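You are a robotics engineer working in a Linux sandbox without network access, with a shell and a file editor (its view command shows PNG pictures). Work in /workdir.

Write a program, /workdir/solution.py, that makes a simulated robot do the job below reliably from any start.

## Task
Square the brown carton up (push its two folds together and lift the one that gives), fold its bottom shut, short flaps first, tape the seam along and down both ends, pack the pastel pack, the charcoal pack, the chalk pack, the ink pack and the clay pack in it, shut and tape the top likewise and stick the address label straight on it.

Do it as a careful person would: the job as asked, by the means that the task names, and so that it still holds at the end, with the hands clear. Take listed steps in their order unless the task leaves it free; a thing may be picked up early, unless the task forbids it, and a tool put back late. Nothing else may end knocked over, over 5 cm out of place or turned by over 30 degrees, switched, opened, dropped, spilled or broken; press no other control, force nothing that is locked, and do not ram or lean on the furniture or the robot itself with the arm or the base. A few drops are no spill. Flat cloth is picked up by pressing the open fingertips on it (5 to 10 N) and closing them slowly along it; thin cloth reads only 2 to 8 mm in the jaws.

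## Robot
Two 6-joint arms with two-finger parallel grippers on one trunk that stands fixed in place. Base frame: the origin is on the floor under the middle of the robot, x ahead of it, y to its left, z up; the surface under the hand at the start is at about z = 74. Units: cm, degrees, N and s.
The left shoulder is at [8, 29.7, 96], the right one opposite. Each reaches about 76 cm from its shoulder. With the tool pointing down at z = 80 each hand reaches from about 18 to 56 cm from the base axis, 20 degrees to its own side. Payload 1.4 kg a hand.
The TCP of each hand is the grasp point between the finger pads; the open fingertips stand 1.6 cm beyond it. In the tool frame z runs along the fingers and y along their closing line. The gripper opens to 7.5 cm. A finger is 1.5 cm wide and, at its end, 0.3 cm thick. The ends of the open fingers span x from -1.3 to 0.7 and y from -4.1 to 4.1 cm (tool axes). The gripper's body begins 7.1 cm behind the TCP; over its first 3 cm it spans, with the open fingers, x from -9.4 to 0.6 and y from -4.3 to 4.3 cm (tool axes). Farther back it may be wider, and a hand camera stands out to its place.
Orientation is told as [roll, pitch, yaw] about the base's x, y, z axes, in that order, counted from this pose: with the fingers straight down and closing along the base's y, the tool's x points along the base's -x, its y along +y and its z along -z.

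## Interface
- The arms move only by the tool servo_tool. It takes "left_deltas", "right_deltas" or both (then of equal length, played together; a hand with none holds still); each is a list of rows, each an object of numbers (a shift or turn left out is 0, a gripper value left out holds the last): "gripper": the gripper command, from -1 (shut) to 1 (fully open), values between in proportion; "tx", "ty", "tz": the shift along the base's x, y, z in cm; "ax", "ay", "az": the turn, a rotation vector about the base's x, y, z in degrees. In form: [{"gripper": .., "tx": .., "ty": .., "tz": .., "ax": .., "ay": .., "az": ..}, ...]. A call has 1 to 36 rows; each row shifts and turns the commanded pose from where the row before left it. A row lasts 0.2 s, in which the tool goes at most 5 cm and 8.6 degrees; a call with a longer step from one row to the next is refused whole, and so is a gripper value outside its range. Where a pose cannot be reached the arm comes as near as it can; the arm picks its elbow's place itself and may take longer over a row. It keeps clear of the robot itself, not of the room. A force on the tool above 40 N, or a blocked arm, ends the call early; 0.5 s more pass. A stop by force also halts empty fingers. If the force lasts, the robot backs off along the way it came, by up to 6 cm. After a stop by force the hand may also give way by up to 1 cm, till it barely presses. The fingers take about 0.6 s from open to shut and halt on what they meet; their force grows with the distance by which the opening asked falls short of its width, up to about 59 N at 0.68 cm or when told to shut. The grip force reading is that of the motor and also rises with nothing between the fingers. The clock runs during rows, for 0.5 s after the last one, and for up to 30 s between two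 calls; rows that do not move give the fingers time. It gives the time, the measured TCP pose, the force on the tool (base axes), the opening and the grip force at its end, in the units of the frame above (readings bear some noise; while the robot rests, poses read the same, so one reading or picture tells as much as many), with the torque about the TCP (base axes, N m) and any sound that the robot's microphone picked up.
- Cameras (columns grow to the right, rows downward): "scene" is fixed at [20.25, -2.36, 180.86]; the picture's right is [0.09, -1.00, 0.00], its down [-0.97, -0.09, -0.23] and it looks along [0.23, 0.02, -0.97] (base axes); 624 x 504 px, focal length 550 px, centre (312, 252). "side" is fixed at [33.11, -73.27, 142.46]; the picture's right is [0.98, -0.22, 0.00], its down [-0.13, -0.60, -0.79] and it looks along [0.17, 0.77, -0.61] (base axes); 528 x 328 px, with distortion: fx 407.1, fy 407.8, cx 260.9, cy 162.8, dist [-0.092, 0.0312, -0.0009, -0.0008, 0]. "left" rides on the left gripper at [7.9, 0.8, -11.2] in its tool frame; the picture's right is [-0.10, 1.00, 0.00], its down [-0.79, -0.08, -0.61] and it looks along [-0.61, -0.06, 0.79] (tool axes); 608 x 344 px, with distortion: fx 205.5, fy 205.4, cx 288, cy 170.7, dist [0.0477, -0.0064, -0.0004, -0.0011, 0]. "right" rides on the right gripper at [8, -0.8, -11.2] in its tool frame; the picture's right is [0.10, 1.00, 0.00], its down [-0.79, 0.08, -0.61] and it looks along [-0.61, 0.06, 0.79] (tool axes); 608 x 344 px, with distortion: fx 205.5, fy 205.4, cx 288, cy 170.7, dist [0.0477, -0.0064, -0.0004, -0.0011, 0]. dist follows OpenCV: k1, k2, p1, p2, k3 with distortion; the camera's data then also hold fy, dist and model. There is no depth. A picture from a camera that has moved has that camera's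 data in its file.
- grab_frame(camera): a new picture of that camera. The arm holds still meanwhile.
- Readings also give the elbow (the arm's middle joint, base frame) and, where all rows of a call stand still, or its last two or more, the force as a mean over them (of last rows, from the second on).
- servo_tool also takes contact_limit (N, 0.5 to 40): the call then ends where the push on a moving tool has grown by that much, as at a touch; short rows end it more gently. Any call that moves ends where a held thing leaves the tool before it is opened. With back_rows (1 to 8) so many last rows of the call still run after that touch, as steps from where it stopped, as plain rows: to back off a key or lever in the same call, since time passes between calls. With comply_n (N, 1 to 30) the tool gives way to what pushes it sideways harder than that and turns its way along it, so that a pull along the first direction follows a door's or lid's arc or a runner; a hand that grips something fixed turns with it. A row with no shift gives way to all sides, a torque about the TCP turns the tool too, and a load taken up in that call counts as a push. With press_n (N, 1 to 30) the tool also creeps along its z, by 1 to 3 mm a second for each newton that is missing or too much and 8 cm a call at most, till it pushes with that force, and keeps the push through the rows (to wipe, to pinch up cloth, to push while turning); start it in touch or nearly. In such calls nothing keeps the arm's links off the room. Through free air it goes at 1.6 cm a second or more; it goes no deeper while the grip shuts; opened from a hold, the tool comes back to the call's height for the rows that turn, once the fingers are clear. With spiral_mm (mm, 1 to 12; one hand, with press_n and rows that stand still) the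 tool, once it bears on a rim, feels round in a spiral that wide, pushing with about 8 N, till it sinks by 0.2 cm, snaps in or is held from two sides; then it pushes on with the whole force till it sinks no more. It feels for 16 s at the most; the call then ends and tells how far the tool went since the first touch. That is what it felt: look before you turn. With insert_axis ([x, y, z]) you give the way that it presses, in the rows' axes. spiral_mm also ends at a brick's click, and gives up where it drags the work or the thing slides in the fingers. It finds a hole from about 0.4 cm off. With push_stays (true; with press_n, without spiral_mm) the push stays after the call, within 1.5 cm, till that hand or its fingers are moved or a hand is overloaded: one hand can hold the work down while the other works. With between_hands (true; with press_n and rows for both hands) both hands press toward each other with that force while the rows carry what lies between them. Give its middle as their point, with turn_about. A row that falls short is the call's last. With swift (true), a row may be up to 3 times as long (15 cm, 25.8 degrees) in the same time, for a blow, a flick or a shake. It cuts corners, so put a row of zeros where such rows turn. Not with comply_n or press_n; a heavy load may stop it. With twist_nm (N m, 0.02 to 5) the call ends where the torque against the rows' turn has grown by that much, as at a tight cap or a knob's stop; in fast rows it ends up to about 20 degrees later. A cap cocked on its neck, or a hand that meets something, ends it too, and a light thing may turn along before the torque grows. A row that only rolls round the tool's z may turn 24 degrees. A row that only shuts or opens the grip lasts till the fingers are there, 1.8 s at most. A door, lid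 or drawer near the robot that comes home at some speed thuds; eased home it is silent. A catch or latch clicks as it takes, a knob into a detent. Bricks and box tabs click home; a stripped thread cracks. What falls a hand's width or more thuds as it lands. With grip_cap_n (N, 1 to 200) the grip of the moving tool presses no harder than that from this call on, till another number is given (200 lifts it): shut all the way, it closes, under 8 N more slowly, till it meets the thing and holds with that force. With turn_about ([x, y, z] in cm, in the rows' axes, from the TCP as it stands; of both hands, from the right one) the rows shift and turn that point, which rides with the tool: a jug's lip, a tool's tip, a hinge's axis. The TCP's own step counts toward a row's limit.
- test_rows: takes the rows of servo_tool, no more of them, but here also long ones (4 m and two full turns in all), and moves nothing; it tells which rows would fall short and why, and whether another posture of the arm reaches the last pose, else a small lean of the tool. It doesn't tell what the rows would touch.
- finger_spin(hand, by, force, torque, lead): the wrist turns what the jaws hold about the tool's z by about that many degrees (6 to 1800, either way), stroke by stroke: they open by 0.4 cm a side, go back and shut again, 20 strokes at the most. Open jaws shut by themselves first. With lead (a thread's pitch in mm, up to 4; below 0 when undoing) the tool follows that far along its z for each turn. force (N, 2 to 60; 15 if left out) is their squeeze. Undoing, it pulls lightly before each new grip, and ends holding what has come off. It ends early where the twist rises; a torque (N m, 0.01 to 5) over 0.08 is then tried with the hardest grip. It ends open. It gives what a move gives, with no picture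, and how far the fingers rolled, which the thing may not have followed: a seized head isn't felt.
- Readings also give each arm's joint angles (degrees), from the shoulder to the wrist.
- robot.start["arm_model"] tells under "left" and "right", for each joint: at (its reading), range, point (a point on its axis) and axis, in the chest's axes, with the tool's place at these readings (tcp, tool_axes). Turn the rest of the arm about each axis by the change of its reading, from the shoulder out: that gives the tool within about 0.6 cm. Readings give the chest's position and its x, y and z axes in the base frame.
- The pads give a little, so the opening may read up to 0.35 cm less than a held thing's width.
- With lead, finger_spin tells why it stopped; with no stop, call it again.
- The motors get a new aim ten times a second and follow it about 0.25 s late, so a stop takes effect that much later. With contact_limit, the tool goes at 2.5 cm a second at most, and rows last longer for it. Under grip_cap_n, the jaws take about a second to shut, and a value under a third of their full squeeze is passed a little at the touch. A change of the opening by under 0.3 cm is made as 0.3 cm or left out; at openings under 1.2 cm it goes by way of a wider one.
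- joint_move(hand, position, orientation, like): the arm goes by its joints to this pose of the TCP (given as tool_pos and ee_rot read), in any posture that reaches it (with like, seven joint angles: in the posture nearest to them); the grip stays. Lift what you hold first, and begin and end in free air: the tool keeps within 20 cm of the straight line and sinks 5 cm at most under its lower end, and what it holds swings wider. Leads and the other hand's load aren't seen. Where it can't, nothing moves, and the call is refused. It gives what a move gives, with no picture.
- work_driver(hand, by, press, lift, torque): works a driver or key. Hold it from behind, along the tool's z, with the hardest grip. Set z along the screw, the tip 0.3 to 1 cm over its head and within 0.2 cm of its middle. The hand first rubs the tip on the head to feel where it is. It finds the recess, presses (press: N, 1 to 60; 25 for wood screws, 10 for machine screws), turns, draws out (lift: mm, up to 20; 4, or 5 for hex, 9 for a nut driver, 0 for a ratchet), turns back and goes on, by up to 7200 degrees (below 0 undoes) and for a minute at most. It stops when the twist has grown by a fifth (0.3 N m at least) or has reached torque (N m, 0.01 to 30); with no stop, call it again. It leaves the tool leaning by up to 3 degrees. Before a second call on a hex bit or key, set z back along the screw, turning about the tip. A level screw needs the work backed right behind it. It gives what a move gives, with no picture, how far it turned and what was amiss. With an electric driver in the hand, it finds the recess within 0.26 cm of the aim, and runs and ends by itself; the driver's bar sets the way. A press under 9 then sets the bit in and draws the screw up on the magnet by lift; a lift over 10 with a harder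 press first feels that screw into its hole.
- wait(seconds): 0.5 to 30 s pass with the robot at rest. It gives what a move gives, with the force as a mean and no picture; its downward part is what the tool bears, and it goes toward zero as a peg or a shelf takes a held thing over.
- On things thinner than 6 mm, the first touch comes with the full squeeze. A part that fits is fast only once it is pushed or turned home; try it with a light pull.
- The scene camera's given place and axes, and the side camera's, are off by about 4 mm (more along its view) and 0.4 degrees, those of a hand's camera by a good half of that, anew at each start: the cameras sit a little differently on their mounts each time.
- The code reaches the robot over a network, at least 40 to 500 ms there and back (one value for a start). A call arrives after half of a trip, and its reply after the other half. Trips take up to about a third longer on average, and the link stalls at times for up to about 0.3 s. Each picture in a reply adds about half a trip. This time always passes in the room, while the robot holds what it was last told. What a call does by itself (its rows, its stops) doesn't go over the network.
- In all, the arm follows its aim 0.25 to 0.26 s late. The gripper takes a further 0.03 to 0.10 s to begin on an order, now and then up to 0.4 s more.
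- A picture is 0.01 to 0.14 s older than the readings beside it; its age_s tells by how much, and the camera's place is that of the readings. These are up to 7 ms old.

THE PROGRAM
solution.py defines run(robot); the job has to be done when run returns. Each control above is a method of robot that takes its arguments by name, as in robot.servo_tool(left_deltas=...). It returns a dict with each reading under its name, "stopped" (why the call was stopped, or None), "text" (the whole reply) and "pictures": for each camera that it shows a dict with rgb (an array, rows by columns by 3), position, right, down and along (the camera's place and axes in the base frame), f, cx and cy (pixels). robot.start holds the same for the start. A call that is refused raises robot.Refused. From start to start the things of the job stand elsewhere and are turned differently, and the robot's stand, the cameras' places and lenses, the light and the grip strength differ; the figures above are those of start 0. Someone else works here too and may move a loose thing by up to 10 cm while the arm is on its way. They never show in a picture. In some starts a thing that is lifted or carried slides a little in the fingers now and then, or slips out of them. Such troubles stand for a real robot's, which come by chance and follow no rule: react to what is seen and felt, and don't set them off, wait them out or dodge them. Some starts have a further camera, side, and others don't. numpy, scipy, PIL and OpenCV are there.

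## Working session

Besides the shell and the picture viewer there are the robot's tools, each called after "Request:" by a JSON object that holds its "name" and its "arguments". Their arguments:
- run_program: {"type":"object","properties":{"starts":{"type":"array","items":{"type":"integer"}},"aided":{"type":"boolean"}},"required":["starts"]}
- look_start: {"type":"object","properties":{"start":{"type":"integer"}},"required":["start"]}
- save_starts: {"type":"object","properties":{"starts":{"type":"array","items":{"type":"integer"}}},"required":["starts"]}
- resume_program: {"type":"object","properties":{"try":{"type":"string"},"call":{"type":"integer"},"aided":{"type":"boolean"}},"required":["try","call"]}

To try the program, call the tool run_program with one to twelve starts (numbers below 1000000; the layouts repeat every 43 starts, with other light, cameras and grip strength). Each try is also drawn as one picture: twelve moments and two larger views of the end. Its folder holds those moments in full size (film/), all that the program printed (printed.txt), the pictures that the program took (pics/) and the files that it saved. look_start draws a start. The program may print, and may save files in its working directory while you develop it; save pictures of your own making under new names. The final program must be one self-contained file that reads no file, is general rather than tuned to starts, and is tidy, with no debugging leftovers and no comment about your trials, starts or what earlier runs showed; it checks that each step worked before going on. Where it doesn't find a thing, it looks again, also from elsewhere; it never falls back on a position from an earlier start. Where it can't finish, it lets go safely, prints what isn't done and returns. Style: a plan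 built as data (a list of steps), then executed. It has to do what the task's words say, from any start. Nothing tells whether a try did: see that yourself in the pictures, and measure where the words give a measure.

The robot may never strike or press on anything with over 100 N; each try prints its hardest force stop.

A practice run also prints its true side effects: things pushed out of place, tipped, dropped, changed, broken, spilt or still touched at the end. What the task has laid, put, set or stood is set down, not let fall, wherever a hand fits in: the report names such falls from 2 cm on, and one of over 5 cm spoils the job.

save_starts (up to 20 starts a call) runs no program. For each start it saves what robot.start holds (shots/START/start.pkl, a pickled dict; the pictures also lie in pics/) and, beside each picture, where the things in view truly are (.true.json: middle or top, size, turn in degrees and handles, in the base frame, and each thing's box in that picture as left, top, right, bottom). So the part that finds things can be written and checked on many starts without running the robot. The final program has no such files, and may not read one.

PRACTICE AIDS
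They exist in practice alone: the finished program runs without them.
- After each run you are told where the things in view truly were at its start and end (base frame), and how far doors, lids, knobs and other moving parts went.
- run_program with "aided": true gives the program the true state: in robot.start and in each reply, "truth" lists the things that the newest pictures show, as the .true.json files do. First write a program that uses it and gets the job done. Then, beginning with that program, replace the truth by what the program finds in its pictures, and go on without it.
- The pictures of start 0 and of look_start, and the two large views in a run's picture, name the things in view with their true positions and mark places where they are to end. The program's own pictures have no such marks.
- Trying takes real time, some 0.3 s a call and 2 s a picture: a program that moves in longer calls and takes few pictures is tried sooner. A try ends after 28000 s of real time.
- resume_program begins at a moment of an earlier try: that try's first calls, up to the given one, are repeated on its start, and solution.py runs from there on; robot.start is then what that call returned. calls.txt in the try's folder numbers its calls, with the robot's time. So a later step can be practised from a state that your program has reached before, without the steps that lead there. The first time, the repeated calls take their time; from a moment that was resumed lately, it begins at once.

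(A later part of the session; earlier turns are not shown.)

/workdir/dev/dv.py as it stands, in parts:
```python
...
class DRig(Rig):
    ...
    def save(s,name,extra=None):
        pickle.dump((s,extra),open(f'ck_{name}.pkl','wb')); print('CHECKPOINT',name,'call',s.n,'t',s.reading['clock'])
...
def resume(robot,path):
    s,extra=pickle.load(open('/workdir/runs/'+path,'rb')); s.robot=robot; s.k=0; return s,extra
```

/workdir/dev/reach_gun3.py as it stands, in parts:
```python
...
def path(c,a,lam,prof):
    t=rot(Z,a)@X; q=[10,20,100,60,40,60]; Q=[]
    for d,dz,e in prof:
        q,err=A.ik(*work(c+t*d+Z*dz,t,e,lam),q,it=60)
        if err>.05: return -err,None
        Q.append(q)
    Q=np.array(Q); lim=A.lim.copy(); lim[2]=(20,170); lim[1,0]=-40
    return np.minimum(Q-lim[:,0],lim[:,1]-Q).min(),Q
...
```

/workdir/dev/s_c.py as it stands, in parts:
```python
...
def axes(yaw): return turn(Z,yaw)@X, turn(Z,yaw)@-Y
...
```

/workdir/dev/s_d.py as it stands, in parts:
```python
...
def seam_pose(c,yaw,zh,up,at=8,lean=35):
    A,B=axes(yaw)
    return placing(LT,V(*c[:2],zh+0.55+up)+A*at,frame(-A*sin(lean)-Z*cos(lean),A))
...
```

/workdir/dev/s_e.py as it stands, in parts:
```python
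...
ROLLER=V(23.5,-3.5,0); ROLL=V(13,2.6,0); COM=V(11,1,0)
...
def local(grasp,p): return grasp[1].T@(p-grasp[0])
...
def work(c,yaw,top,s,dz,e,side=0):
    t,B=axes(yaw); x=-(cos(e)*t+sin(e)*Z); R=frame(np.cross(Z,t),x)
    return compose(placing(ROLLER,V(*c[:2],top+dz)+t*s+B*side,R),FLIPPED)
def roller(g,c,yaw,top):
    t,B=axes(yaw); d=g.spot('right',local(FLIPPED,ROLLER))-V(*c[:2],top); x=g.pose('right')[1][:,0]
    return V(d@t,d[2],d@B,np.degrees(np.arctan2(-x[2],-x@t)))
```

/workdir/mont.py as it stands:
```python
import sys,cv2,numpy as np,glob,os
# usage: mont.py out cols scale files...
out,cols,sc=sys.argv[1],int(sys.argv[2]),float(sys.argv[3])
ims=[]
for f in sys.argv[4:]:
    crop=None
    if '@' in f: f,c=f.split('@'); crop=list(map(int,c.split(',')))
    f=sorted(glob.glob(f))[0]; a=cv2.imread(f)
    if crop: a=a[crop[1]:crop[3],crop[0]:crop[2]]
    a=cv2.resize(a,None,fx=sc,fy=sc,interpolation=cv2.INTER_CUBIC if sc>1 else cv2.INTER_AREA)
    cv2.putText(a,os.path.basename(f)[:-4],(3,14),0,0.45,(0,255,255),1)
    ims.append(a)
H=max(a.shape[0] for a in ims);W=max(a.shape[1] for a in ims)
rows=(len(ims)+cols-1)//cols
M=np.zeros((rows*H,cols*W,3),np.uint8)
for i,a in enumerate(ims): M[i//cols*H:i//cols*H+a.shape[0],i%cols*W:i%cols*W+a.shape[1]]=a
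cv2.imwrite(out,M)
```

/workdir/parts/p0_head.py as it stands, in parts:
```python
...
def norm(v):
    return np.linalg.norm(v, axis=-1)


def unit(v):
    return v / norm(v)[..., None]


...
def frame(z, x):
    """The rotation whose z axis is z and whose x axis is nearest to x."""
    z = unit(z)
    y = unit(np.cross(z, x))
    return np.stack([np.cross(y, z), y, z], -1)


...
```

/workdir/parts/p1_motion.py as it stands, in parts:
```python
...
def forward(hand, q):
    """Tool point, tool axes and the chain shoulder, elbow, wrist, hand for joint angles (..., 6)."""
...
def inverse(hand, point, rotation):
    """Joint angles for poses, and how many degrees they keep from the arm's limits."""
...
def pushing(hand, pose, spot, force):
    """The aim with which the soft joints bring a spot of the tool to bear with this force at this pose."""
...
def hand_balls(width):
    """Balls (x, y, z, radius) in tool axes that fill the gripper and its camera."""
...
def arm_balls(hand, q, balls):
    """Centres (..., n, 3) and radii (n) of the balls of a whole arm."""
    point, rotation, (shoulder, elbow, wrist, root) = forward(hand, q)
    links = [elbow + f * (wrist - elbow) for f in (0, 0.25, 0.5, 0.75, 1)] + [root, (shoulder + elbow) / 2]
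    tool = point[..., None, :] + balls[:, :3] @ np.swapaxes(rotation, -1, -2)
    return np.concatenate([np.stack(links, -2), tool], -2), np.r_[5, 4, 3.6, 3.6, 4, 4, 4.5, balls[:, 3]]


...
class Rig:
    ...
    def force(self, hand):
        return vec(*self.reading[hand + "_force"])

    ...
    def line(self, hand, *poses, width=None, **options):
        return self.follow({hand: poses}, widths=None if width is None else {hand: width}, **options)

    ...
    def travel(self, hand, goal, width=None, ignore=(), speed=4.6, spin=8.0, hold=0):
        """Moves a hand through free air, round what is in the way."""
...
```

View /workdir/v/a.png

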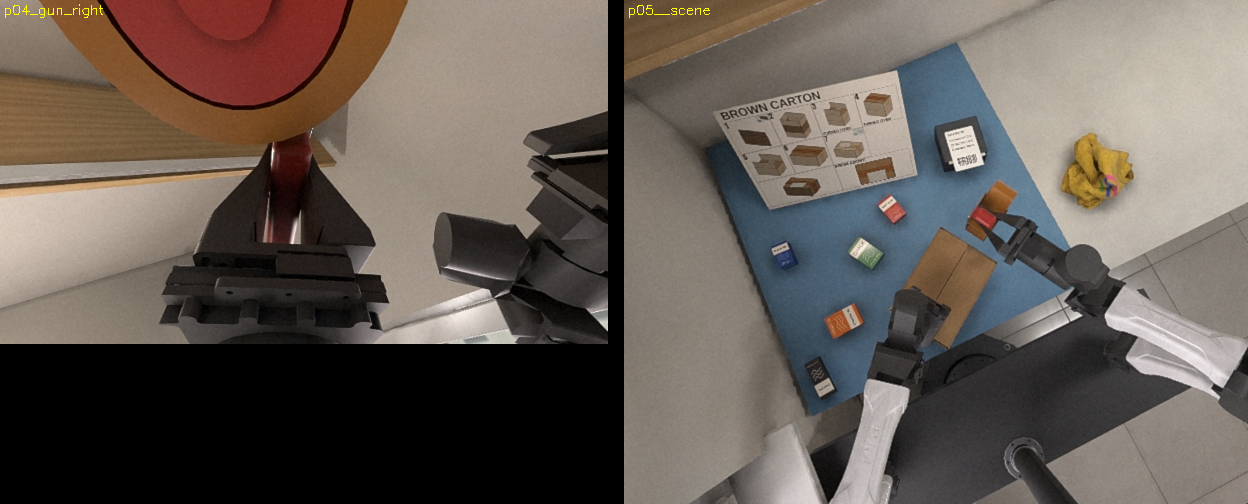

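```bash
cd /workdir && python - <<'E'
import pickle,json
o=pickle.load(open('runs/046_start39/p05__scene.pkl','rb'))
for t in o['truth']: print({k:v for k,v in t.items() if k!='box'})
E
ls runs/046_start39/../*/pics/*side* 2>/dev/null | head -3; ls shots/39/pics
```

```text
{'name': 'brown carton', 'centre': [30.0, -4.2, 86.6], 'size': [22.0, 10.1, 0.4], 'yaw': -56.0, 'tilt': 90, 'foot_top_z': [81.6, 91.7]}
{'name': 'pastel pack', 'centre': [41.2, 26.0, 75.2], 'size': [5.6, 8.5, 2.4], 'yaw': -178.0, 'tilt': 0, 'foot_top_z': [74.0, 76.4]}
{'name': 'brown carton inside', 'top': [36.4, 0.1, 91.1], 'size': [20.8, 13.8], 'yaw': -56.0}
{'name': 'charcoal pack', 'centre': [30.7, 37.0, 75.1], 'size': [4.0, 10.0, 2.2], 'yaw': 94.0, 'tilt': 0, 'foot_top_z': [74.0, 76.2]}
{'name': 'chalk pack', 'centre': [55.1, 13.8, 75.4], 'size': [5.2, 8.2, 2.8], 'yaw': -60.0, 'tilt': 0, 'foot_top_z': [74.0, 76.8]}
{'name': 'ink pack', 'centre': [63.8, 33.4, 76.0], 'size': [4.2, 6.2, 4.0], 'yaw': -92.0, 'tilt': 0, 'foot_top_z': [74.0, 78.0]}
{'name': 'clay pack', 'centre': [63.3, 2.5, 75.2], 'size': [4.5, 7.0, 2.4], 'yaw': -75.0, 'tilt': 0, 'foot_top_z': [74.0, 76.4]}
{'name': 'address label', 'centre': [68.5, -21.7, 81.5], 'size': [7.6, 11.4, 0.0], 'yaw': -100.0, 'tilt': 0, 'foot_top_z': [81.4, 81.6]}
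{'name': 'brown carton left bottom flap', 'centre': [32.4, 5.9, 90.9], 'handles': [[36.0, 4.6, 90.6]], 'moves': 'turns', 'axis': [0.86, 0.52, 0.0], 'pivot': [30.4, 9.1, 91.3], 'now': 95.7, 'shut_open': [90.0, 0.0]}
{'name': 'brown carton left wall', 'centre': [30.4, 9.1, 86.6], 'moves': 'turns', 'axis': [0.0, 0.0, 1.0], 'pivot': [36.9, 12.8, 86.6], 'now': 87.5, 'shut_open': [90.0, 0.0]}
{'name': 'red tape gun', 'centre': [44.7, -13.8, 105.9], 'size': [30.7, 12.5, 5.8], 'yaw': -49.0, 'tilt': 93, 'foot_top_z': [89.3, 122.5], 'handles': [[42.1, -10.3, 114.4]]}
{'name': 'brown carton back bottom flap', 'centre': [40.0, 1.7, 91.8], 'handles': [[39.5, -2.9, 91.8]], 'moves': 'turns', 'axis': [0.55, -0.83, 0.0], 'pivot': [43.2, 3.8, 91.7], 'now': 89.1, 'shut_open': [90.0, 0.0]}
{'name': 'brown carton front bottom flap', 'centre': [33.2, -2.1, 91.7], 'handles': [[33.7, 2.5, 91.7]], 'moves': 'turns', 'axis': [-0.55, 0.83, 0.0], 'pivot': [30.0, -4.2, 91.7], 'now': 90.5, 'shut_open': [90.0, 0.0]}
{'name': 'brown carton back wall', 'centre': [43.2, 3.8, 86.6], 'moves': 'turns', 'axis': [0.0, 0.0, 1.0], 'pivot': [49.1, -5.5, 86.6], 'now': 92.5, 'shut_open': [90.0, 0.0]}
{'name': 'brown carton left top flap', 'centre': [30.4, 9.1, 78.1], 'handles': [[30.4, 9.1, 75.2]], 'moves': 'turns', 'axis': [-0.86, -0.52, 0.0], 'pivot': [30.4, 9.1, 82.0], 'now': -0.0, 'shut_open': [90.0, 0.0]}
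{'name': 'brown carton right bottom flap', 'centre': [40.8, -6.3, 91.2], 'handles': [[37.2, -5.0, 91.1]], 'moves': 'turns', 'axis': [-0.86, -0.52, 0.0], 'pivot': [42.8, -9.5, 91.3], 'now': 91.4, 'shut_open': [90.0, 0.0]}
runs/046_start39/../003_start4/pics/000_side.json
runs/046_start39/../003_start4/pics/000_side.png
runs/046_start39/../004_start4/pics/000_side.json
000_left.json
000_left.png
000_left.true.json
000_right.json
000_right.png
000_right.true.json
000_scene.json
000_scene.png
000_scene.true.json
000_side.json
000_side.png
000_side.true.json
```

```bash
cd /workdir && cat > solution.py <<'E'
import sys; sys.path.insert(0,'/workdir/dev')
from s_e import *
def run(robot):
    g,(c,yaw)=resume(robot,'046_start39/ck_gun.pkl'); top=91.85; h='right'; t,B=axes(yaw)
    def aim(s,dz,e,ft=0,fz=0,side=0):
        pose=work(c,yaw,top,s,dz,e,side); q=inverse(h,*pose)[0]
        a=inverse(h,*pushing(h,pose,local(FLIPPED,COM),2.5*Z))[0]; b=inverse(h,*pushing(h,pose,local(FLIPPED,ROLLER),ft*t+fz*Z))[0]
        return forward(h,np.clip(a+b-q,JOINT_LOW+1,JOINT_HIGH-1))[:2]
    def go(*a,pic=False,**k):
        g.line(h,aim(*a,**k),speed=1,spin=4,hold=1); print('want',a,k,'got',roller(g,c,yaw,top).round(1),'F',(g.force(h)@t).round(1),g.force(h)[2],end=' '); g.box('')
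        if pic: g.pic('scene','t'); g.pic('left','t')
    go(-15,-4,72); go(-12.6,-4,72,pic=True); go(-12.6,-4,72,ft=4); go(-12.6,-4,72,ft=7,pic=True)
    go(-12.6,-2,72,ft=6,fz=2); go(-12.6,0,72,ft=5,fz=3,pic=True); go(-12.2,0.9,70,ft=5,fz=0); go(-11.4,1.2,65,ft=4,fz=-4,pic=True)
    go(-9,1.2,58,ft=3,fz=-5); go(-6,1.2,50,ft=3,fz=-5); go(-3,1.2,48,ft=3,fz=-5,pic=True)
    g.save('half',(c,yaw))
E
```

```text
(no output)
```

Request:
{"name": "resume_program", "arguments": {"try": "046_start39", "call": 188, "aided": true}}

```text
start 39: the program ran to its end; ended at 278 s after 32 calls; force stops 0; side effects: parcel back bottom is still touched; parcel front bottom is still touched; parcel gun is still touched; picture: runs/047_start39/film.png
truly, at the start (base frame, cm): brown carton middle [33.1, 3.2, 74.2], turned -80.0 degrees; pastel pack middle [41.2, 26.0, 75.2], turned -178.0 degrees; brown carton inside top [28.7, 2.5, 81.8], turned -80.0 degrees; charcoal pack middle [30.7, 37.0, 75.1], turned 94.0 degrees; chalk pack middle [55.1, 13.8, 75.4], turned -60.0 degrees; ink pack middle [63.8, 33.4, 76.0], turned -92.0 degrees; clay pack middle [63.3, 2.5, 75.2], turned -75.0 degrees; address label middle [68.5, -21.7, 81.5], turned -100.0 degrees; brown carton front bottom flap middle [24.3, 1.8, 74.2], turned to 0.0 degrees (shut 90.0, open 0.0); brown carton left bottom flap middle [24.1, 5.3, 74.8], turned to 0.0 degrees (shut 90.0, open 0.0); brown carton back bottom flap middle [26.8, -13.0, 75.1], turned to 0.0 degrees (shut 90.0, open 0.0); brown carton left wall middle [32.5, 6.7, 74.8], turned to 2.0 degrees (shut 90.0, open 0.0); brown carton back wall middle [35.6, -11.5, 75.1], turned to 178.0 degrees (shut 90.0, open 0.0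); brown carton right bottom flap middle [27.8, -16.4, 74.4], turned to -0.0 degrees (shut 90.0, open 0.0); brown carton right wall middle [36.2, -15.0, 74.4], turned to 2.0 degrees (shut 90.0, open 0.0); brown carton front top flap middle [41.8, 4.7, 74.2], turned to 0.0 degrees (shut 90.0, open 0.0)
truly, at the end (base frame, cm): brown carton middle [30.0, -4.2, 86.6], turned -56.0 degrees; pastel pack middle [41.2, 26.0, 75.2], turned -178.0 degrees; brown carton inside top [36.4, 0.0, 91.1], turned -56.0 degrees; charcoal pack middle [30.7, 37.0, 75.1], turned 94.0 degrees; chalk pack middle [55.1, 13.8, 75.4], turned -60.0 degrees; ink pack middle [63.8, 33.4, 76.0], turned -92.0 degrees; clay pack middle [63.3, 2.5, 75.2], turned -75.0 degrees; address label middle [68.5, -21.7, 81.5], turned -100.0 degrees; brown carton left bottom flap middle [32.4, 5.9, 90.9], turned to 95.8 degrees (shut 90.0, open 0.0); brown carton left wall middle [30.4, 9.1, 86.6], turned to 87.6 degrees (shut 90.0, open 0.0); red tape gun middle [36.0, -1.8, 107.8], turned -56.0 degrees; brown carton back bottom flap middle [40.0, 1.7, 91.8], turned to 89.4 degrees (shut 90.0, open 0.0); brown carton front bottom flap middle [33.2, -2.1, 91.7], turned to 90.5 degrees (shut 90.0, open 0.0); brown carton back wall middle [43.2, 3.8, 86.6], turned to 92.4 degrees (shut 90.0, open 0.0); brown carton left top flap middle [30.4, 9.1, 78.1], turned to -0.0 degrees (shut 90.0, open 0.0); brown carton right bottom flap middle [40.8, -6.3, 91.2], turned to 91.6 degrees (shut 90.0, open 0.0)
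truly, parts that move: brown carton front bottom flap turns from 90 (shut) to 0 (open) degrees: 0 at the start, 0 to 90.5 on the way, 90.5 at the end; brown carton left bottom flap turns from 90 (shut) to 0 (open) degrees: 0 at the start, 0 to 95.8 on the way, 95.8 at the end; brown carton back bottom flap turns from 90 (shut) to 0 (open) degrees: 0 at the start, 0 to 89.4 on the way, 89.4 at the end; brown carton left wall turns from 90 (shut) to 0 (open) degrees: 2 at the start, 2 to 87.6 on the way, 87.6 at the end; brown carton back wall turns from 90 (shut) to 0 (open) degrees: 178 at the start, 92.4 to 178 on the way, 92.4 at the end; brown carton right bottom flap turns from 90 (shut) to 0 (open) degrees: -0 at the start, -0 to 91.6 on the way, 91.6 at the end; brown carton right wall turns from 90 (shut) to 0 (open) degrees: 2 at the start, 2 to 87.5 on the way, 87.5 at the end; brown carton front top flap turns from 90 (shut) to 0 (open) degrees: 0 at the start, 0 to 0 on the way, 0 at the end
want (-15, -4, 72) {} got [-15.3  -3.2  -0.5  71.2] F -0.8 -2.3  c [36.6 -0.2 86.6] yaw 124.0 axis [[0.0, 0.0, 1.0]] shear 87.5 bb89 fb90 lb96 rb91 F [-0.  2. 22.] [ 0. -1. -2.]
want (-12.6, -4, 72) {} got [-13.8  -3.2  -0.6  70.2] F -2.9 -3.1  c [36.6 -0.2 86.6] yaw 124.0 axis [[0.0, 0.0, 1.0]] shear 87.5 bb89 fb90 lb96 rb91 F [-0.  2. 22.] [ 1. -3. -3.]
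want (-12.6, -4, 72) {'ft': 4} got [-13.4  -3.2  -0.6  70.5] F -5.2 -3.0  c [36.6 -0.2 86.6] yaw 124.0 axis [[0.0, 0.0, 1.0]] shear 87.5 bb89 fb90 lb96 rb91 F [-2.  2. 23.] [ 3. -4. -3.]
want (-12.6, -4, 72) {'ft': 7} got [-13.2  -3.3  -0.6  70.6] F -6.6 -2.0  c [36.6 -0.2 86.6] yaw 124.0 axis [[0.0, 0.0, 1.0]] shear 87.5 bb89 fb90 lb96 rb91 F [-1.  3. 22.] [ 5. -5. -2.]
want (-12.6, -2, 72) {'ft': 6, 'fz': 2} got [-13.2  -2.7  -0.8  70.7] F -5.5 -7.4  c [36.6 -0.2 86.6] yaw 124.0 axis [[0.0, 0.0, 1.0]] shear 87.5 bb89 fb90 lb96 rb91 F [-1.  3. 23.] [ 3. -5. -7.]
want (-12.6, 0, 72) {'ft': 5, 'fz': 3} got [-8.7  1.   0.8 76.2] F -0.4 -6.4  c [36.6 -0.2 86.6] yaw 124.0 axis [[0.0, 0.0, 1.0]] shear 87.6 bb89 fb90 lb96 rb92 F [-1.  2. 21.] [ 0. -0. -6.]
want (-12.2, 0.9, 70) {'ft': 5, 'fz': 0} got [-7.6  0.6  0.1 75.7] F -0.3 -4.9  c [36.6 -0.2 86.6] yaw 124.0 axis [[0.0, 0.0, 1.0]] shear 87.6 bb89 fb90 lb96 rb92 F [-2.  2. 22.] [ 0. -0. -5.]
want (-11.4, 1.2, 65) {'ft': 4, 'fz': -4} got [-7.3  0.6 -0.5 70.5] F -1.2 -1.4  c [36.6 -0.2 86.6] yaw 124.0 axis [[0.0, 0.0, 1.0]] shear 87.6 bb89 fb90 lb96 rb92 F [-1.  2. 22.] [ 0. -1. -1.]
want (-9, 1.2, 58) {'ft': 3, 'fz': -5} got [-6.7  0.7 -0.4 60.9] F -2.1 0.5  c [36.6 -0.2 86.6] yaw 124.0 axis [[0.0, 0.0, 1.0]] shear 87.6 bb89 fb90 lb96 rb92 F [-0.  2. 23.] [-1. -3.  0.]
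   !! [215] ['right hand out of reach, approached as far as the arm can: row 6 (row 6: the arm would meet the other arm; short by 0.6 cm and 1.0 degrees)']
want (-6, 1.2, 50) {'ft': 3, 'fz': -5} got [-5.2  1.  -0.4 55.9] F -5.6 0.5  c [36.6 -0.2 86.6] yaw 124.0 axis [[0.0, 0.0, 1.0]] shear 87.6 bb89 fb90 lb96 rb92 F [-1.  1. 22.] [ 0. -6.  0.]
   !! [217] ['right hand out of reach, approached as far as the arm can: row 1 (row 1: the arm would meet the other arm; short by 1.0 cm and 1.0 degrees)']
want (-3, 1.2, 48) {'ft': 3, 'fz': -5} got [-5.2  1.  -0.5 55.9] F -5.6 0.0  c [36.6 -0.2 86.6] yaw 124.0 axis [[0.0, 0.0, 1.0]] shear 87.6 bb89 fb90 lb96 rb92 F [-2.  1. 22.] [ 0. -7.  0.]
CHECKPOINT half call 220 t 277.0
```

```bash
cd /workdir && ls runs/047_start39/*.png runs/047_start39/film; R=runs/047_start39; python mont.py v/a.png 3 0.9 $R/p02_t_left.png $R/p04_t_left.png $R/p06_t_left.png $R/p08_t_left.png $R/p10_t_left.png $R/p09_t_scene.png@200,150,500,400
```

```text
runs/047_start39/film.png
runs/047_start39/p01_t_scene.png
runs/047_start39/p02_t_left.png
runs/047_start39/p03_t_scene.png
runs/047_start39/p04_t_left.png
runs/047_start39/p05_t_scene.png
runs/047_start39/p06_t_left.png
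runs/047_start39/p07_t_scene.png
runs/047_start39/p08_t_left.png
runs/047_start39/p09_t_scene.png
runs/047_start39/p10_t_left.png

runs/047_start39/film:
00_214s.png
01_239s.png
02_257s.png
03_260s.png
04_262s.png
05_264s.png
06_266s.png
07_268s.png
08_272s.png
09_274s.png
10_277s.png
11_278s.png
```

View /workdir/v/a.png

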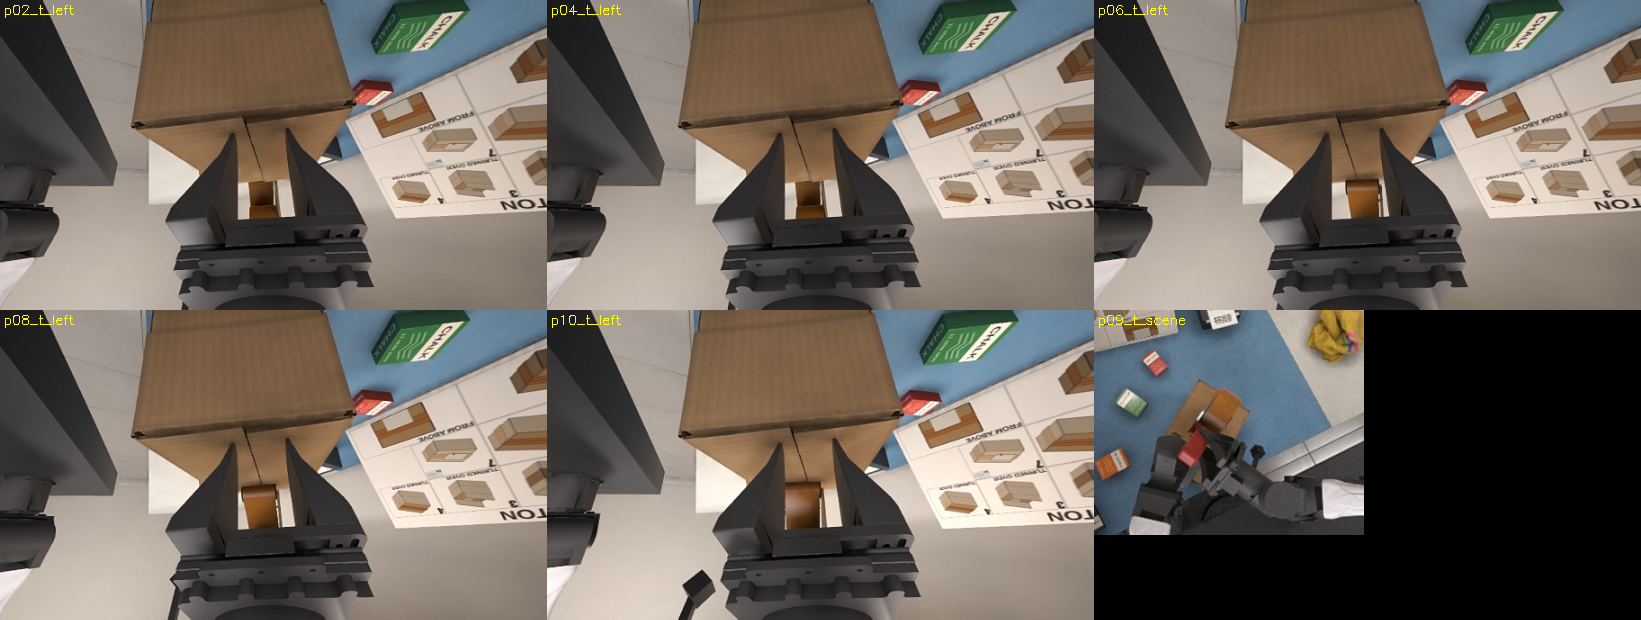

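View /workdir/runs/047_start39/film.png

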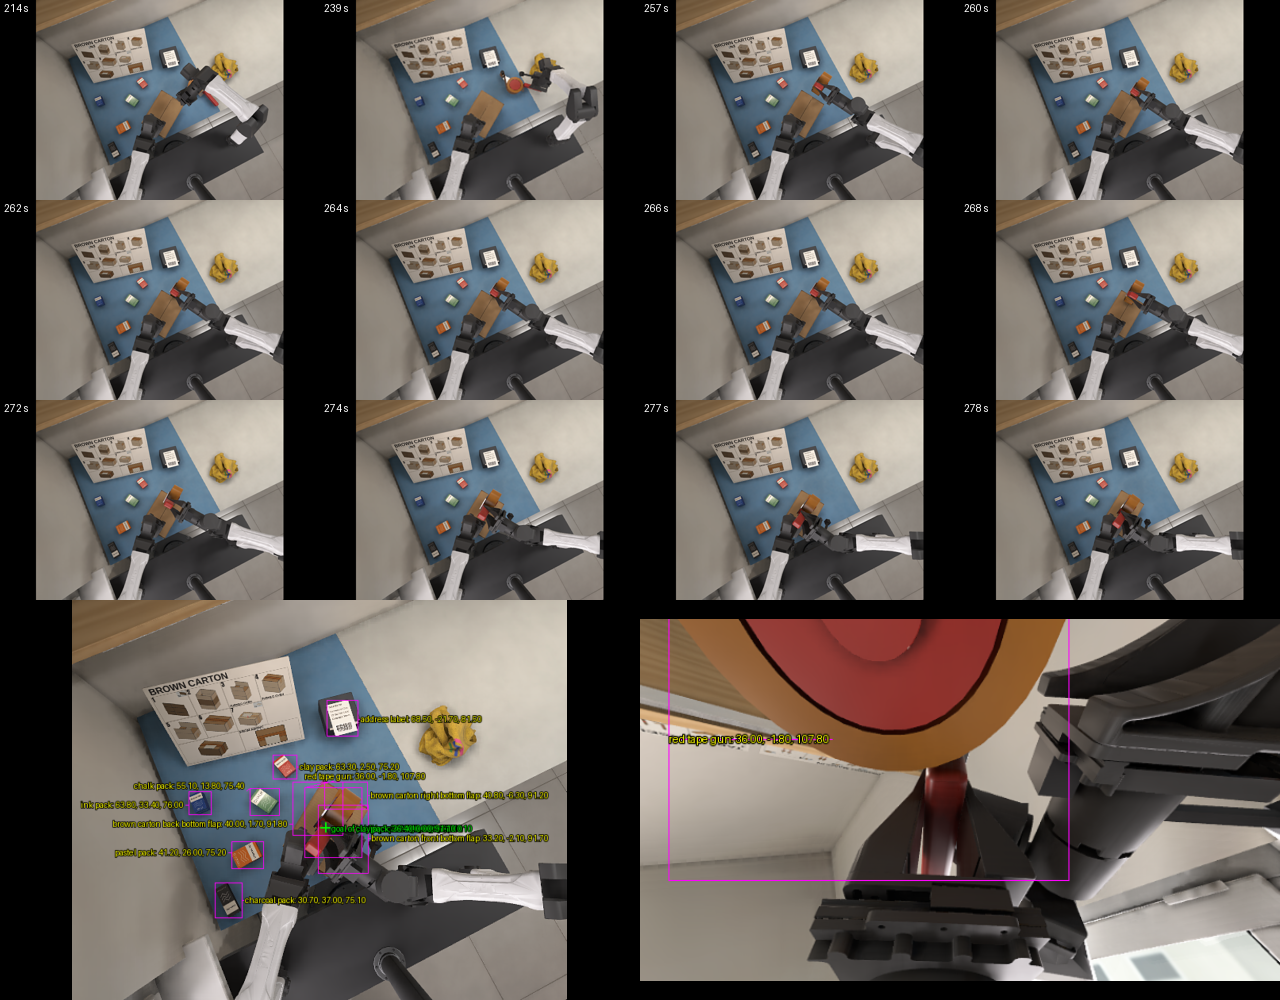

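```bash
cd /workdir && R=runs/047_start39; python mont.py v/a.png 3 4 $R/p03_t_scene.png@280,170,400,290 $R/p05_t_scene.png@280,170,400,290 $R/p07_t_scene.png@280,190,400,310 $R/p09_t_scene.png@270,200,390,320  $R/p06_t_left.png@240,140,360,260 $R/p10_t_left.png@240,140,360,260
```

```text
(no output)
```

View /workdir/v/a.png

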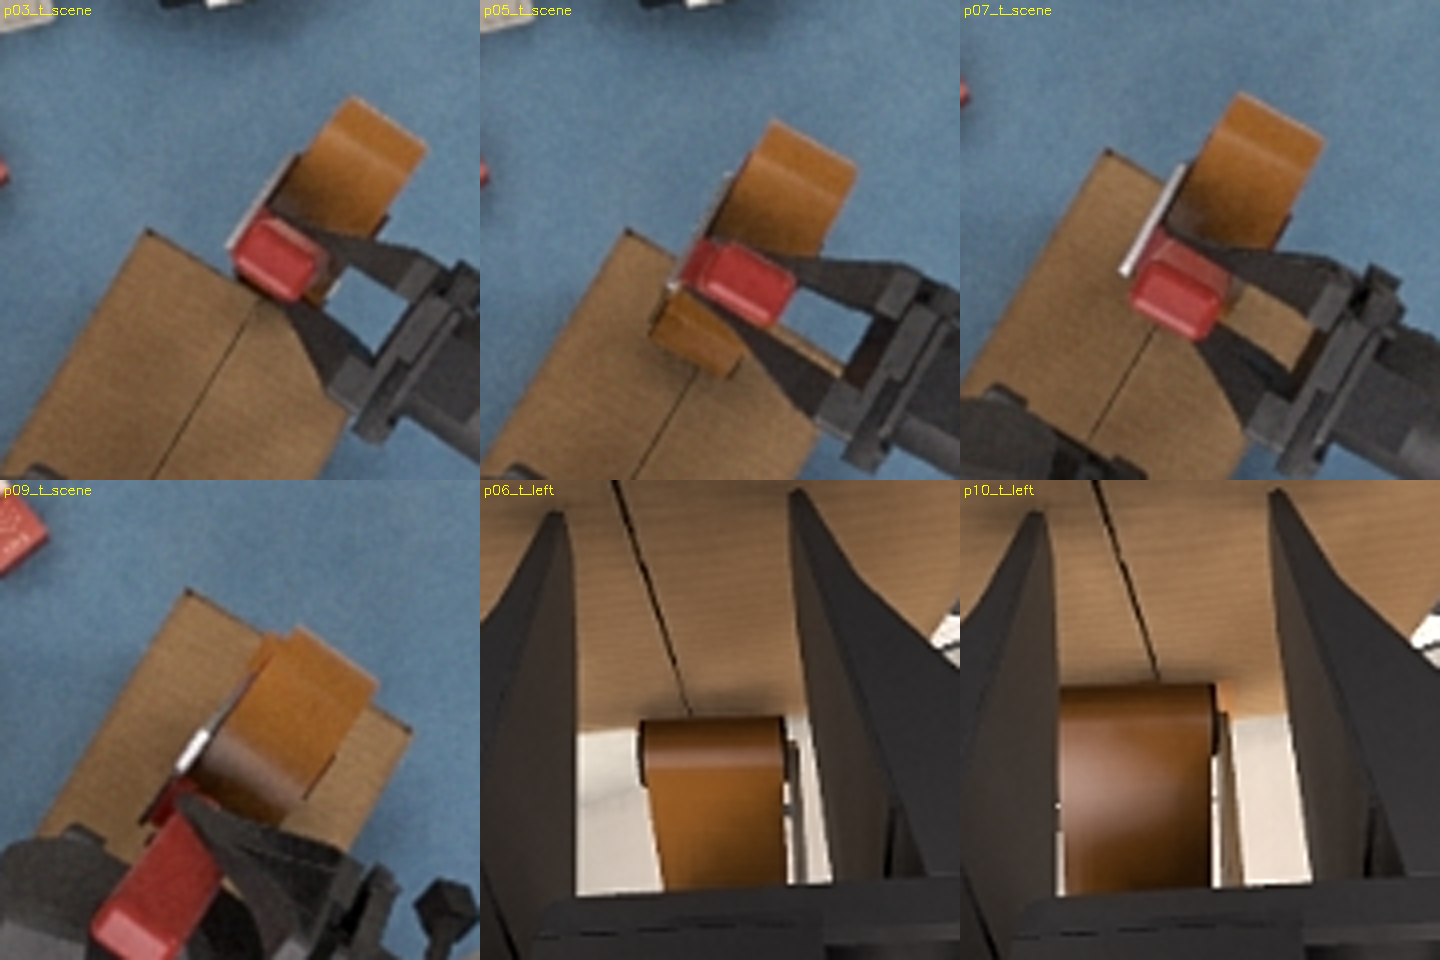

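```bash
cd /workdir && cat >> dev/s_e.py <<'E'
def gun_aim(c,yaw,top,s,dz,e,ft=0,fz=0,side=0):
    h='right'; t,B=axes(yaw); pose=work(c,yaw,top,s,dz,e,side); q=inverse(h,*pose)[0]
    a=inverse(h,*pushing(h,pose,local(FLIPPED,COM),2.5*Z))[0]; b=inverse(h,*pushing(h,pose,local(FLIPPED,ROLLER),ft*t+fz*Z))[0]
    return forward(h,np.clip(a+b-q,JOINT_LOW+1,JOINT_HIGH-1))[:2]
E
cat > solution.py <<'E'
import sys; sys.path.insert(0,'/workdir/dev')
from s_e import *
def run(robot):
    g,(c,yaw)=resume(robot,'047_start39/ck_half.pkl'); top=91.85; h='right'; t,B=axes(yaw)
    def go(*a,pic=False,**k):
        g.line(h,gun_aim(c,yaw,top,*a,**k),speed=1,spin=4,hold=1); print('want',a,k,'got',roller(g,c,yaw,top).round(1),'F',(g.force(h)@t).round(1),g.force(h)[2],end=' '); g.box('')
        if pic: g.pic('scene','t'); g.pic('left','t')
    go(-5.2,1.2,58,ft=0,fz=-6)
    g.line('left',seam_pose(c,yaw,91.3,0),speed=1); g.line('left',seam_pose(c,yaw,91.3,4,at=16),speed=1); g.box('left off')
    # left to a viewing place
    P=(V(*c[:2],86)+t*27-B*6,frame(unit(-t*1-Z*0.9),t)); print(inverse('left',*P))
    g.travel('left',P,hold=1); g.pic('left','v')
    for s in (-2,2,5,8): go(s,1.2,52,ft=3,fz=-10,pic=s in(2,8))
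    g.save('far',(c,yaw))
E
```

```text
(no output)
```

Request:
{"name": "resume_program", "arguments": {"try": "047_start39", "call": 220, "aided": true}}

```text
start 39: the program crashed; ended at 284 s after 6 calls; force stops 0; side effects: parcel gun is still touched; picture: runs/048_start39/film.png
truly, at the start (base frame, cm): brown carton middle [33.1, 3.2, 74.2], turned -80.0 degrees; pastel pack middle [41.2, 26.0, 75.2], turned -178.0 degrees; brown carton inside top [28.7, 2.5, 81.8], turned -80.0 degrees; charcoal pack middle [30.7, 37.0, 75.1], turned 94.0 degrees; chalk pack middle [55.1, 13.8, 75.4], turned -60.0 degrees; ink pack middle [63.8, 33.4, 76.0], turned -92.0 degrees; clay pack middle [63.3, 2.5, 75.2], turned -75.0 degrees; address label middle [68.5, -21.7, 81.5], turned -100.0 degrees; brown carton front bottom flap middle [24.3, 1.8, 74.2], turned to 0.0 degrees (shut 90.0, open 0.0); brown carton left bottom flap middle [24.1, 5.3, 74.8], turned to 0.0 degrees (shut 90.0, open 0.0); brown carton back bottom flap middle [26.8, -13.0, 75.1], turned to 0.0 degrees (shut 90.0, open 0.0); brown carton left wall middle [32.5, 6.7, 74.8], turned to 2.0 degrees (shut 90.0, open 0.0); brown carton back wall middle [35.6, -11.5, 75.1], turned to 178.0 degrees (shut 90.0, open 0.0); brown carton right bottom flap middle [27.8, -16.4, 74.4], turned to -0.0 degrees (shut 90.0, open 0.0); brown carton right wall middle [36.2, -15.0, 74.4], turned to 2.0 degrees (shut 90.0, open 0.0); brown carton front top flap middle [41.8, 4.7, 74.2], turned to 0.0 degrees (shut 90.0, open 0.0)
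truly, at the end (base frame, cm): brown carton middle [23.2, 6.3, 90.5], turned -53.0 degrees; pastel pack middle [41.2, 26.0, 75.2], turned -178.0 degrees; brown carton inside top [27.8, 13.1, 93.9], turned -53.0 degrees; charcoal pack middle [30.7, 37.0, 75.1], turned 94.0 degrees; chalk pack middle [55.1, 13.8, 75.4], turned -60.0 degrees; ink pack middle [63.8, 33.4, 76.0], turned -92.0 degrees; clay pack middle [63.3, 2.5, 75.2], turned -75.0 degrees; address label middle [68.5, -21.7, 81.5], turned -100.0 degrees; red tape gun middle [35.0, 0.0, 105.4], turned -59.0 degrees; brown carton left bottom flap middle [24.3, 17.4, 89.5], turned to 95.8 degrees (shut 90.0, open 0.0); brown carton left wall middle [24.1, 17.8, 83.8], turned to 87.6 degrees (shut 90.0, open 0.0); brown carton right bottom flap middle [31.6, 8.3, 98.6], turned to 91.6 degrees (shut 90.0, open 0.0); brown carton right wall middle [35.0, 3.6, 97.2], turned to 87.6 degrees (shut 90.0, open 0.0); brown carton front bottom flap middle [24.5, 11.0, 94.4], turned to 90.5 degrees (shut 90.0, open 0.0); brown carton left top flap middle [27.1, 13.5, 77.1], turned to 2.0 degrees (shut 90.0, open 0.0); brown carton back bottom flap middle [31.0, 15.3, 94.6], turned to 90.4 degrees (shut 90.0, open 0.0)
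truly, parts that move: brown carton front bottom flap turns from 90 (shut) to 0 (open) degrees: 0 at the start, 0 to 90.5 on the way, 90.5 at the end; brown carton left bottom flap turns from 90 (shut) to 0 (open) degrees: 0 at the start, 0 to 95.8 on the way, 95.8 at the end; brown carton back bottom flap turns from 90 (shut) to 0 (open) degrees: 0 at the start, 0 to 90.4 on the way, 90.4 at the end; brown carton left wall turns from 90 (shut) to 0 (open) degrees: 2 at the start, 2 to 87.6 on the way, 87.6 at the end; brown carton back wall turns from 90 (shut) to 0 (open) degrees: 178 at the start, 92.4 to 178 on the way, 92.4 at the end; brown carton right bottom flap turns from 90 (shut) to 0 (open) degrees: -0 at the start, -0 to 91.6 on the way, 91.6 at the end; brown carton right wall turns from 90 (shut) to 0 (open) degrees: 2 at the start, 2 to 87.6 on the way, 87.6 at the end; brown carton front top flap turns from 90 (shut) to 0 (open) degrees: 0 at the start, 0 to 0 on the way, 0 at the end
   !! [221] ['right hand out of reach, approached as far as the arm can: row 1 (row 1: the arm would meet the other arm; short by 0.8 cm and 2.0 degrees)']
want (-5.2, 1.2, 58) {'ft': 0, 'fz': -6} got [-5.2  1.  -0.4 55.9] F -6.1 0.1  c [36.6 -0.2 86.6] yaw 124.0 axis [[0.0, 0.0, 1.0]] shear 87.6 bb89 fb90 lb96 rb92 F [-1.  1. 23.] [ 0. -7.  0.]
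   !! [223] ['left hand out of reach, approached as far as the arm can: row 1 (row 1: the arm would meet the other arm; short by 1.0 cm and 2.0 degrees)']
left off c [32.4  6.8 86.6] yaw 129.0 axis [[0.0, 0.0, 1.0]] shear 87.6 bb89 fb90 lb96 rb92 F [ 3. -4.  6.] [ 0. -2. -1.]
(array([ 27.03, -76.45, 172.14,  40.4 ,  68.21, -21.09]), np.float64(2.8622678260098837))
   !! [226] ["left hand out of reach, approached as far as the arm can: row 5 (row 5: the arm would meet the robot's body; short by 1.1 cm and 2.0 degrees)"]
Traceback (most recent call last):
  File "solution.py", line 12, in run
    g.travel('left',P,hold=1); g.pic('left','v')
    ~~~~~~~~^^^^^^^^^^^^^^^^^
  File "/workdir/parts/p1_motion.py", line 233, in travel
    raise Failed(f"the {hand} arm was stopped on its way: {stop}")
dv.Failed: the left arm was stopped on its way: out of reach
```

```bash
cd /workdir && R=runs/048_start39; ls $R/film $R/pics; cat $R/calls.txt | tail -8 | cut -c1-200; python - <<'E'
import cv2,glob
print(cv2.imread(sorted(glob.glob('/workdir/runs/048_start39/film/*'))[-1]).shape)
E
python mont.py v/a.png 4 1.6 $(for f in $(ls $R/film/* | tail -8); do echo $f@200,160,440,400; done)
```

```text
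runs/048_start39/film:
00_257s.png
01_257s.png
02_272s.png
03_272s.png
04_272s.png
05_279s.png
06_279s.png
07_282s.png
08_282s.png
09_282s.png
10_284s.png
11_284s.png

runs/048_start39/pics:
263_left.json
263_left.png
265_scene.json
265_scene.png
268_scene.json
268_scene.png
219 277.3 s grab_frame
220 277.5 s grab_frame
221 278.4 s servo_tool
222 278.5 s grab_frame
223 279.4 s servo_tool
224 281.9 s servo_tool
225 282.0 s grab_frame
226 283.8 s servo_tool
(400, 640, 3)
```

View /workdir/v/a.png

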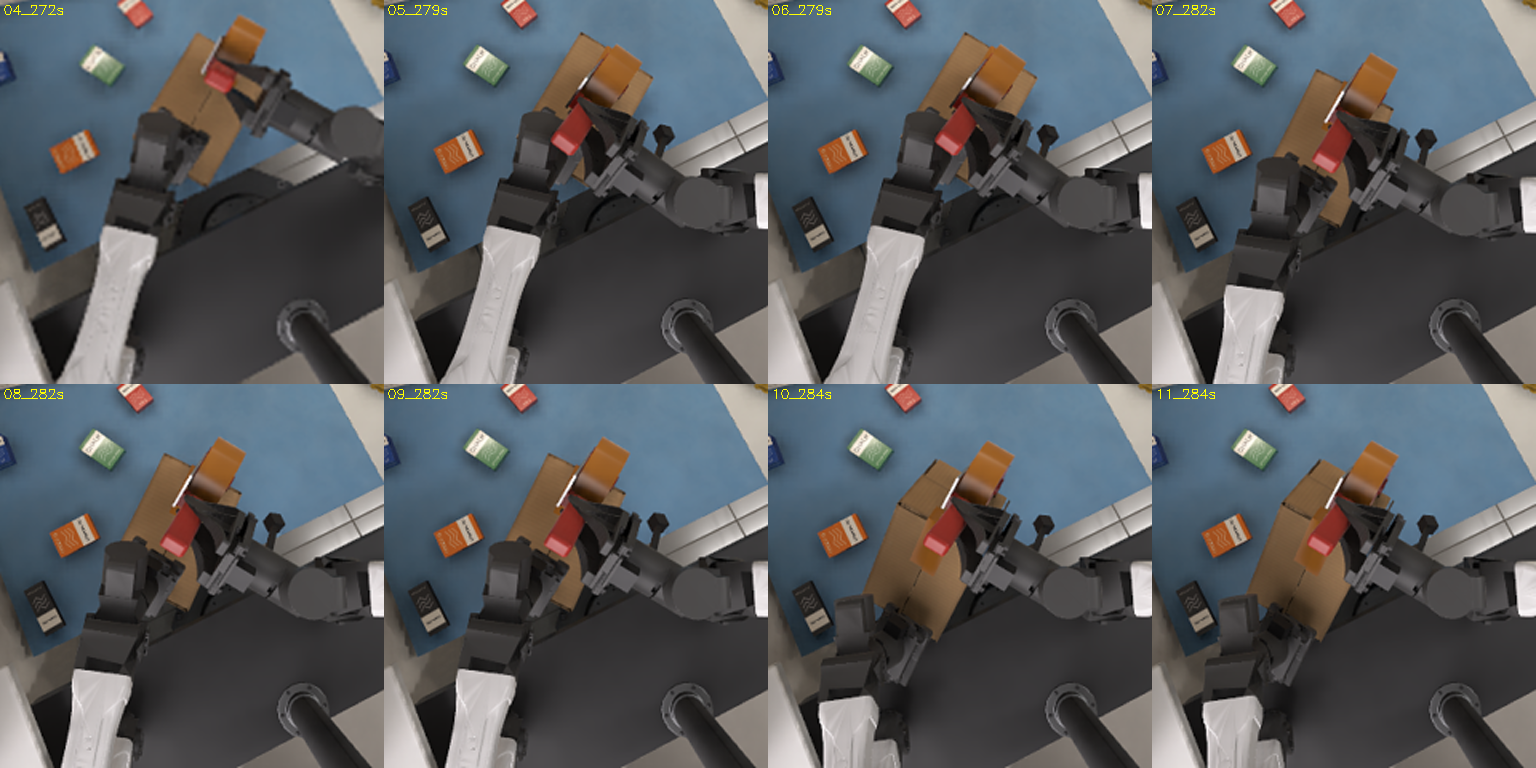

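```bash
cd /workdir
cat > dev/chk1.py <<'E'
import sys; sys.path.insert(0,'/workdir/dev')
from s_e import *
g,_=pickle.load(open('/workdir/runs/047_start39/ck_half.pkl','rb'))
for h in SIDE: print(h,g.reading[h+'_joint angles'],inverse(h,*g.pose(h))[0],inverse(h,*g.aim[h])[0])
def gap(pl,pr,load=True):
    a,ra=arm_balls('left',inverse('left',*pl)[0],hand_balls(4)); b,rb=arm_balls('right',inverse('right',*pr)[0],np.vstack([hand_balls(2.2)]+([g.load['right']] if load else [])))
    d=norm(a[:,None]-b)-ra[:,None]-rb; i,j=np.unravel_index(d.argmin(),d.shape); return d.min().round(1),i,j,a[i],b[j]
for l in (True,False):
  print(gap(g.pose('left'),g.pose('right'),l)); print(gap(g.aim['left'],g.aim['right'],l))
print(g.aim['left'][0],g.pose('left')[0])
E
python dev/chk1.py; cat dev/reach_gun5.py | head -50
```

```text
left [38.3, -3.1, 0.0, 121.5, 29.9, 79.6, -17.0] [ 38.32  -3.09 121.54  29.83  79.64 -16.98] [ 37.99   2.12 125.73  38.1   80.6  -16.61]
right [60.8, -8.9, 0.0, 132.7, -34.7, 119.6, -34.5] [ 60.86  -8.87 132.68 -34.71 119.72 -34.54] [ 60.86  -8.87 132.68 -34.71 119.72 -34.54]
(np.float64(2.9), np.int64(29), np.int64(14), array([ 29.8 ,   4.62, 104.85]), array([ 31.94,   1.87, 109.75]))
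(np.float64(5.6), np.int64(4), np.int64(31), array([ 26.49,  14.  , 112.09]), array([ 24.61,   3.05, 114.63]))
(np.float64(2.9), np.int64(29), np.int64(14), array([ 29.8 ,   4.62, 104.85]), array([ 31.94,   1.87, 109.75]))
(np.float64(5.6), np.int64(4), np.int64(31), array([ 26.49,  14.  , 112.09]), array([ 24.61,   3.05, 114.63]))
[26.96 11.76 87.77] [31.61  7.56 93.35]
import sys; sys.path.insert(0,'/workdir/dev')
from rig import *
ROLLER=V(23.5,-3.5,0)
def work(p,t,e,flip,lam,xg=3.5,tilt=0):
    e=np.radians(e); x=-(np.cos(e)*t+np.sin(e)*Z); z=np.cross(Z,t)
    R=rot(t,tilt)@np.array([x,np.cross(z,x),z]).T
    return p+R@(V(xg,0,-0.4)-ROLLER),R@rot(Y,-lam)@rot(Z,180*flip)@R0
prof=((-15,-3,72),(-12.4,-3.5,72),(-11.2,1.2,65),(0,1.2,52),(11.2,1.2,45),(12.4,-4.5,45),(13,-5,72),(12,6,60))
if __name__=='__main__':
  print('                    ',' '.join('%3d'%a for a in range(0,360,15)))
  for flip in (0,1):
    for lam in (-30,0,25,45):
        for cx in (32,40,49):
            s=''
            for a in range(0,360,15):
                t=rot(Z,a)@X
                m=min(aik('right',*work(V(cx,-2,top)+t*d+Z*dz,t,e,flip,lam))[1] for d,dz,e in prof for top in(84.8,92))
                s+=' %3d'%m if m>-10 else '   .'
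            print('flip',flip,'lam %3d'%lam,'x',cx,s)
```

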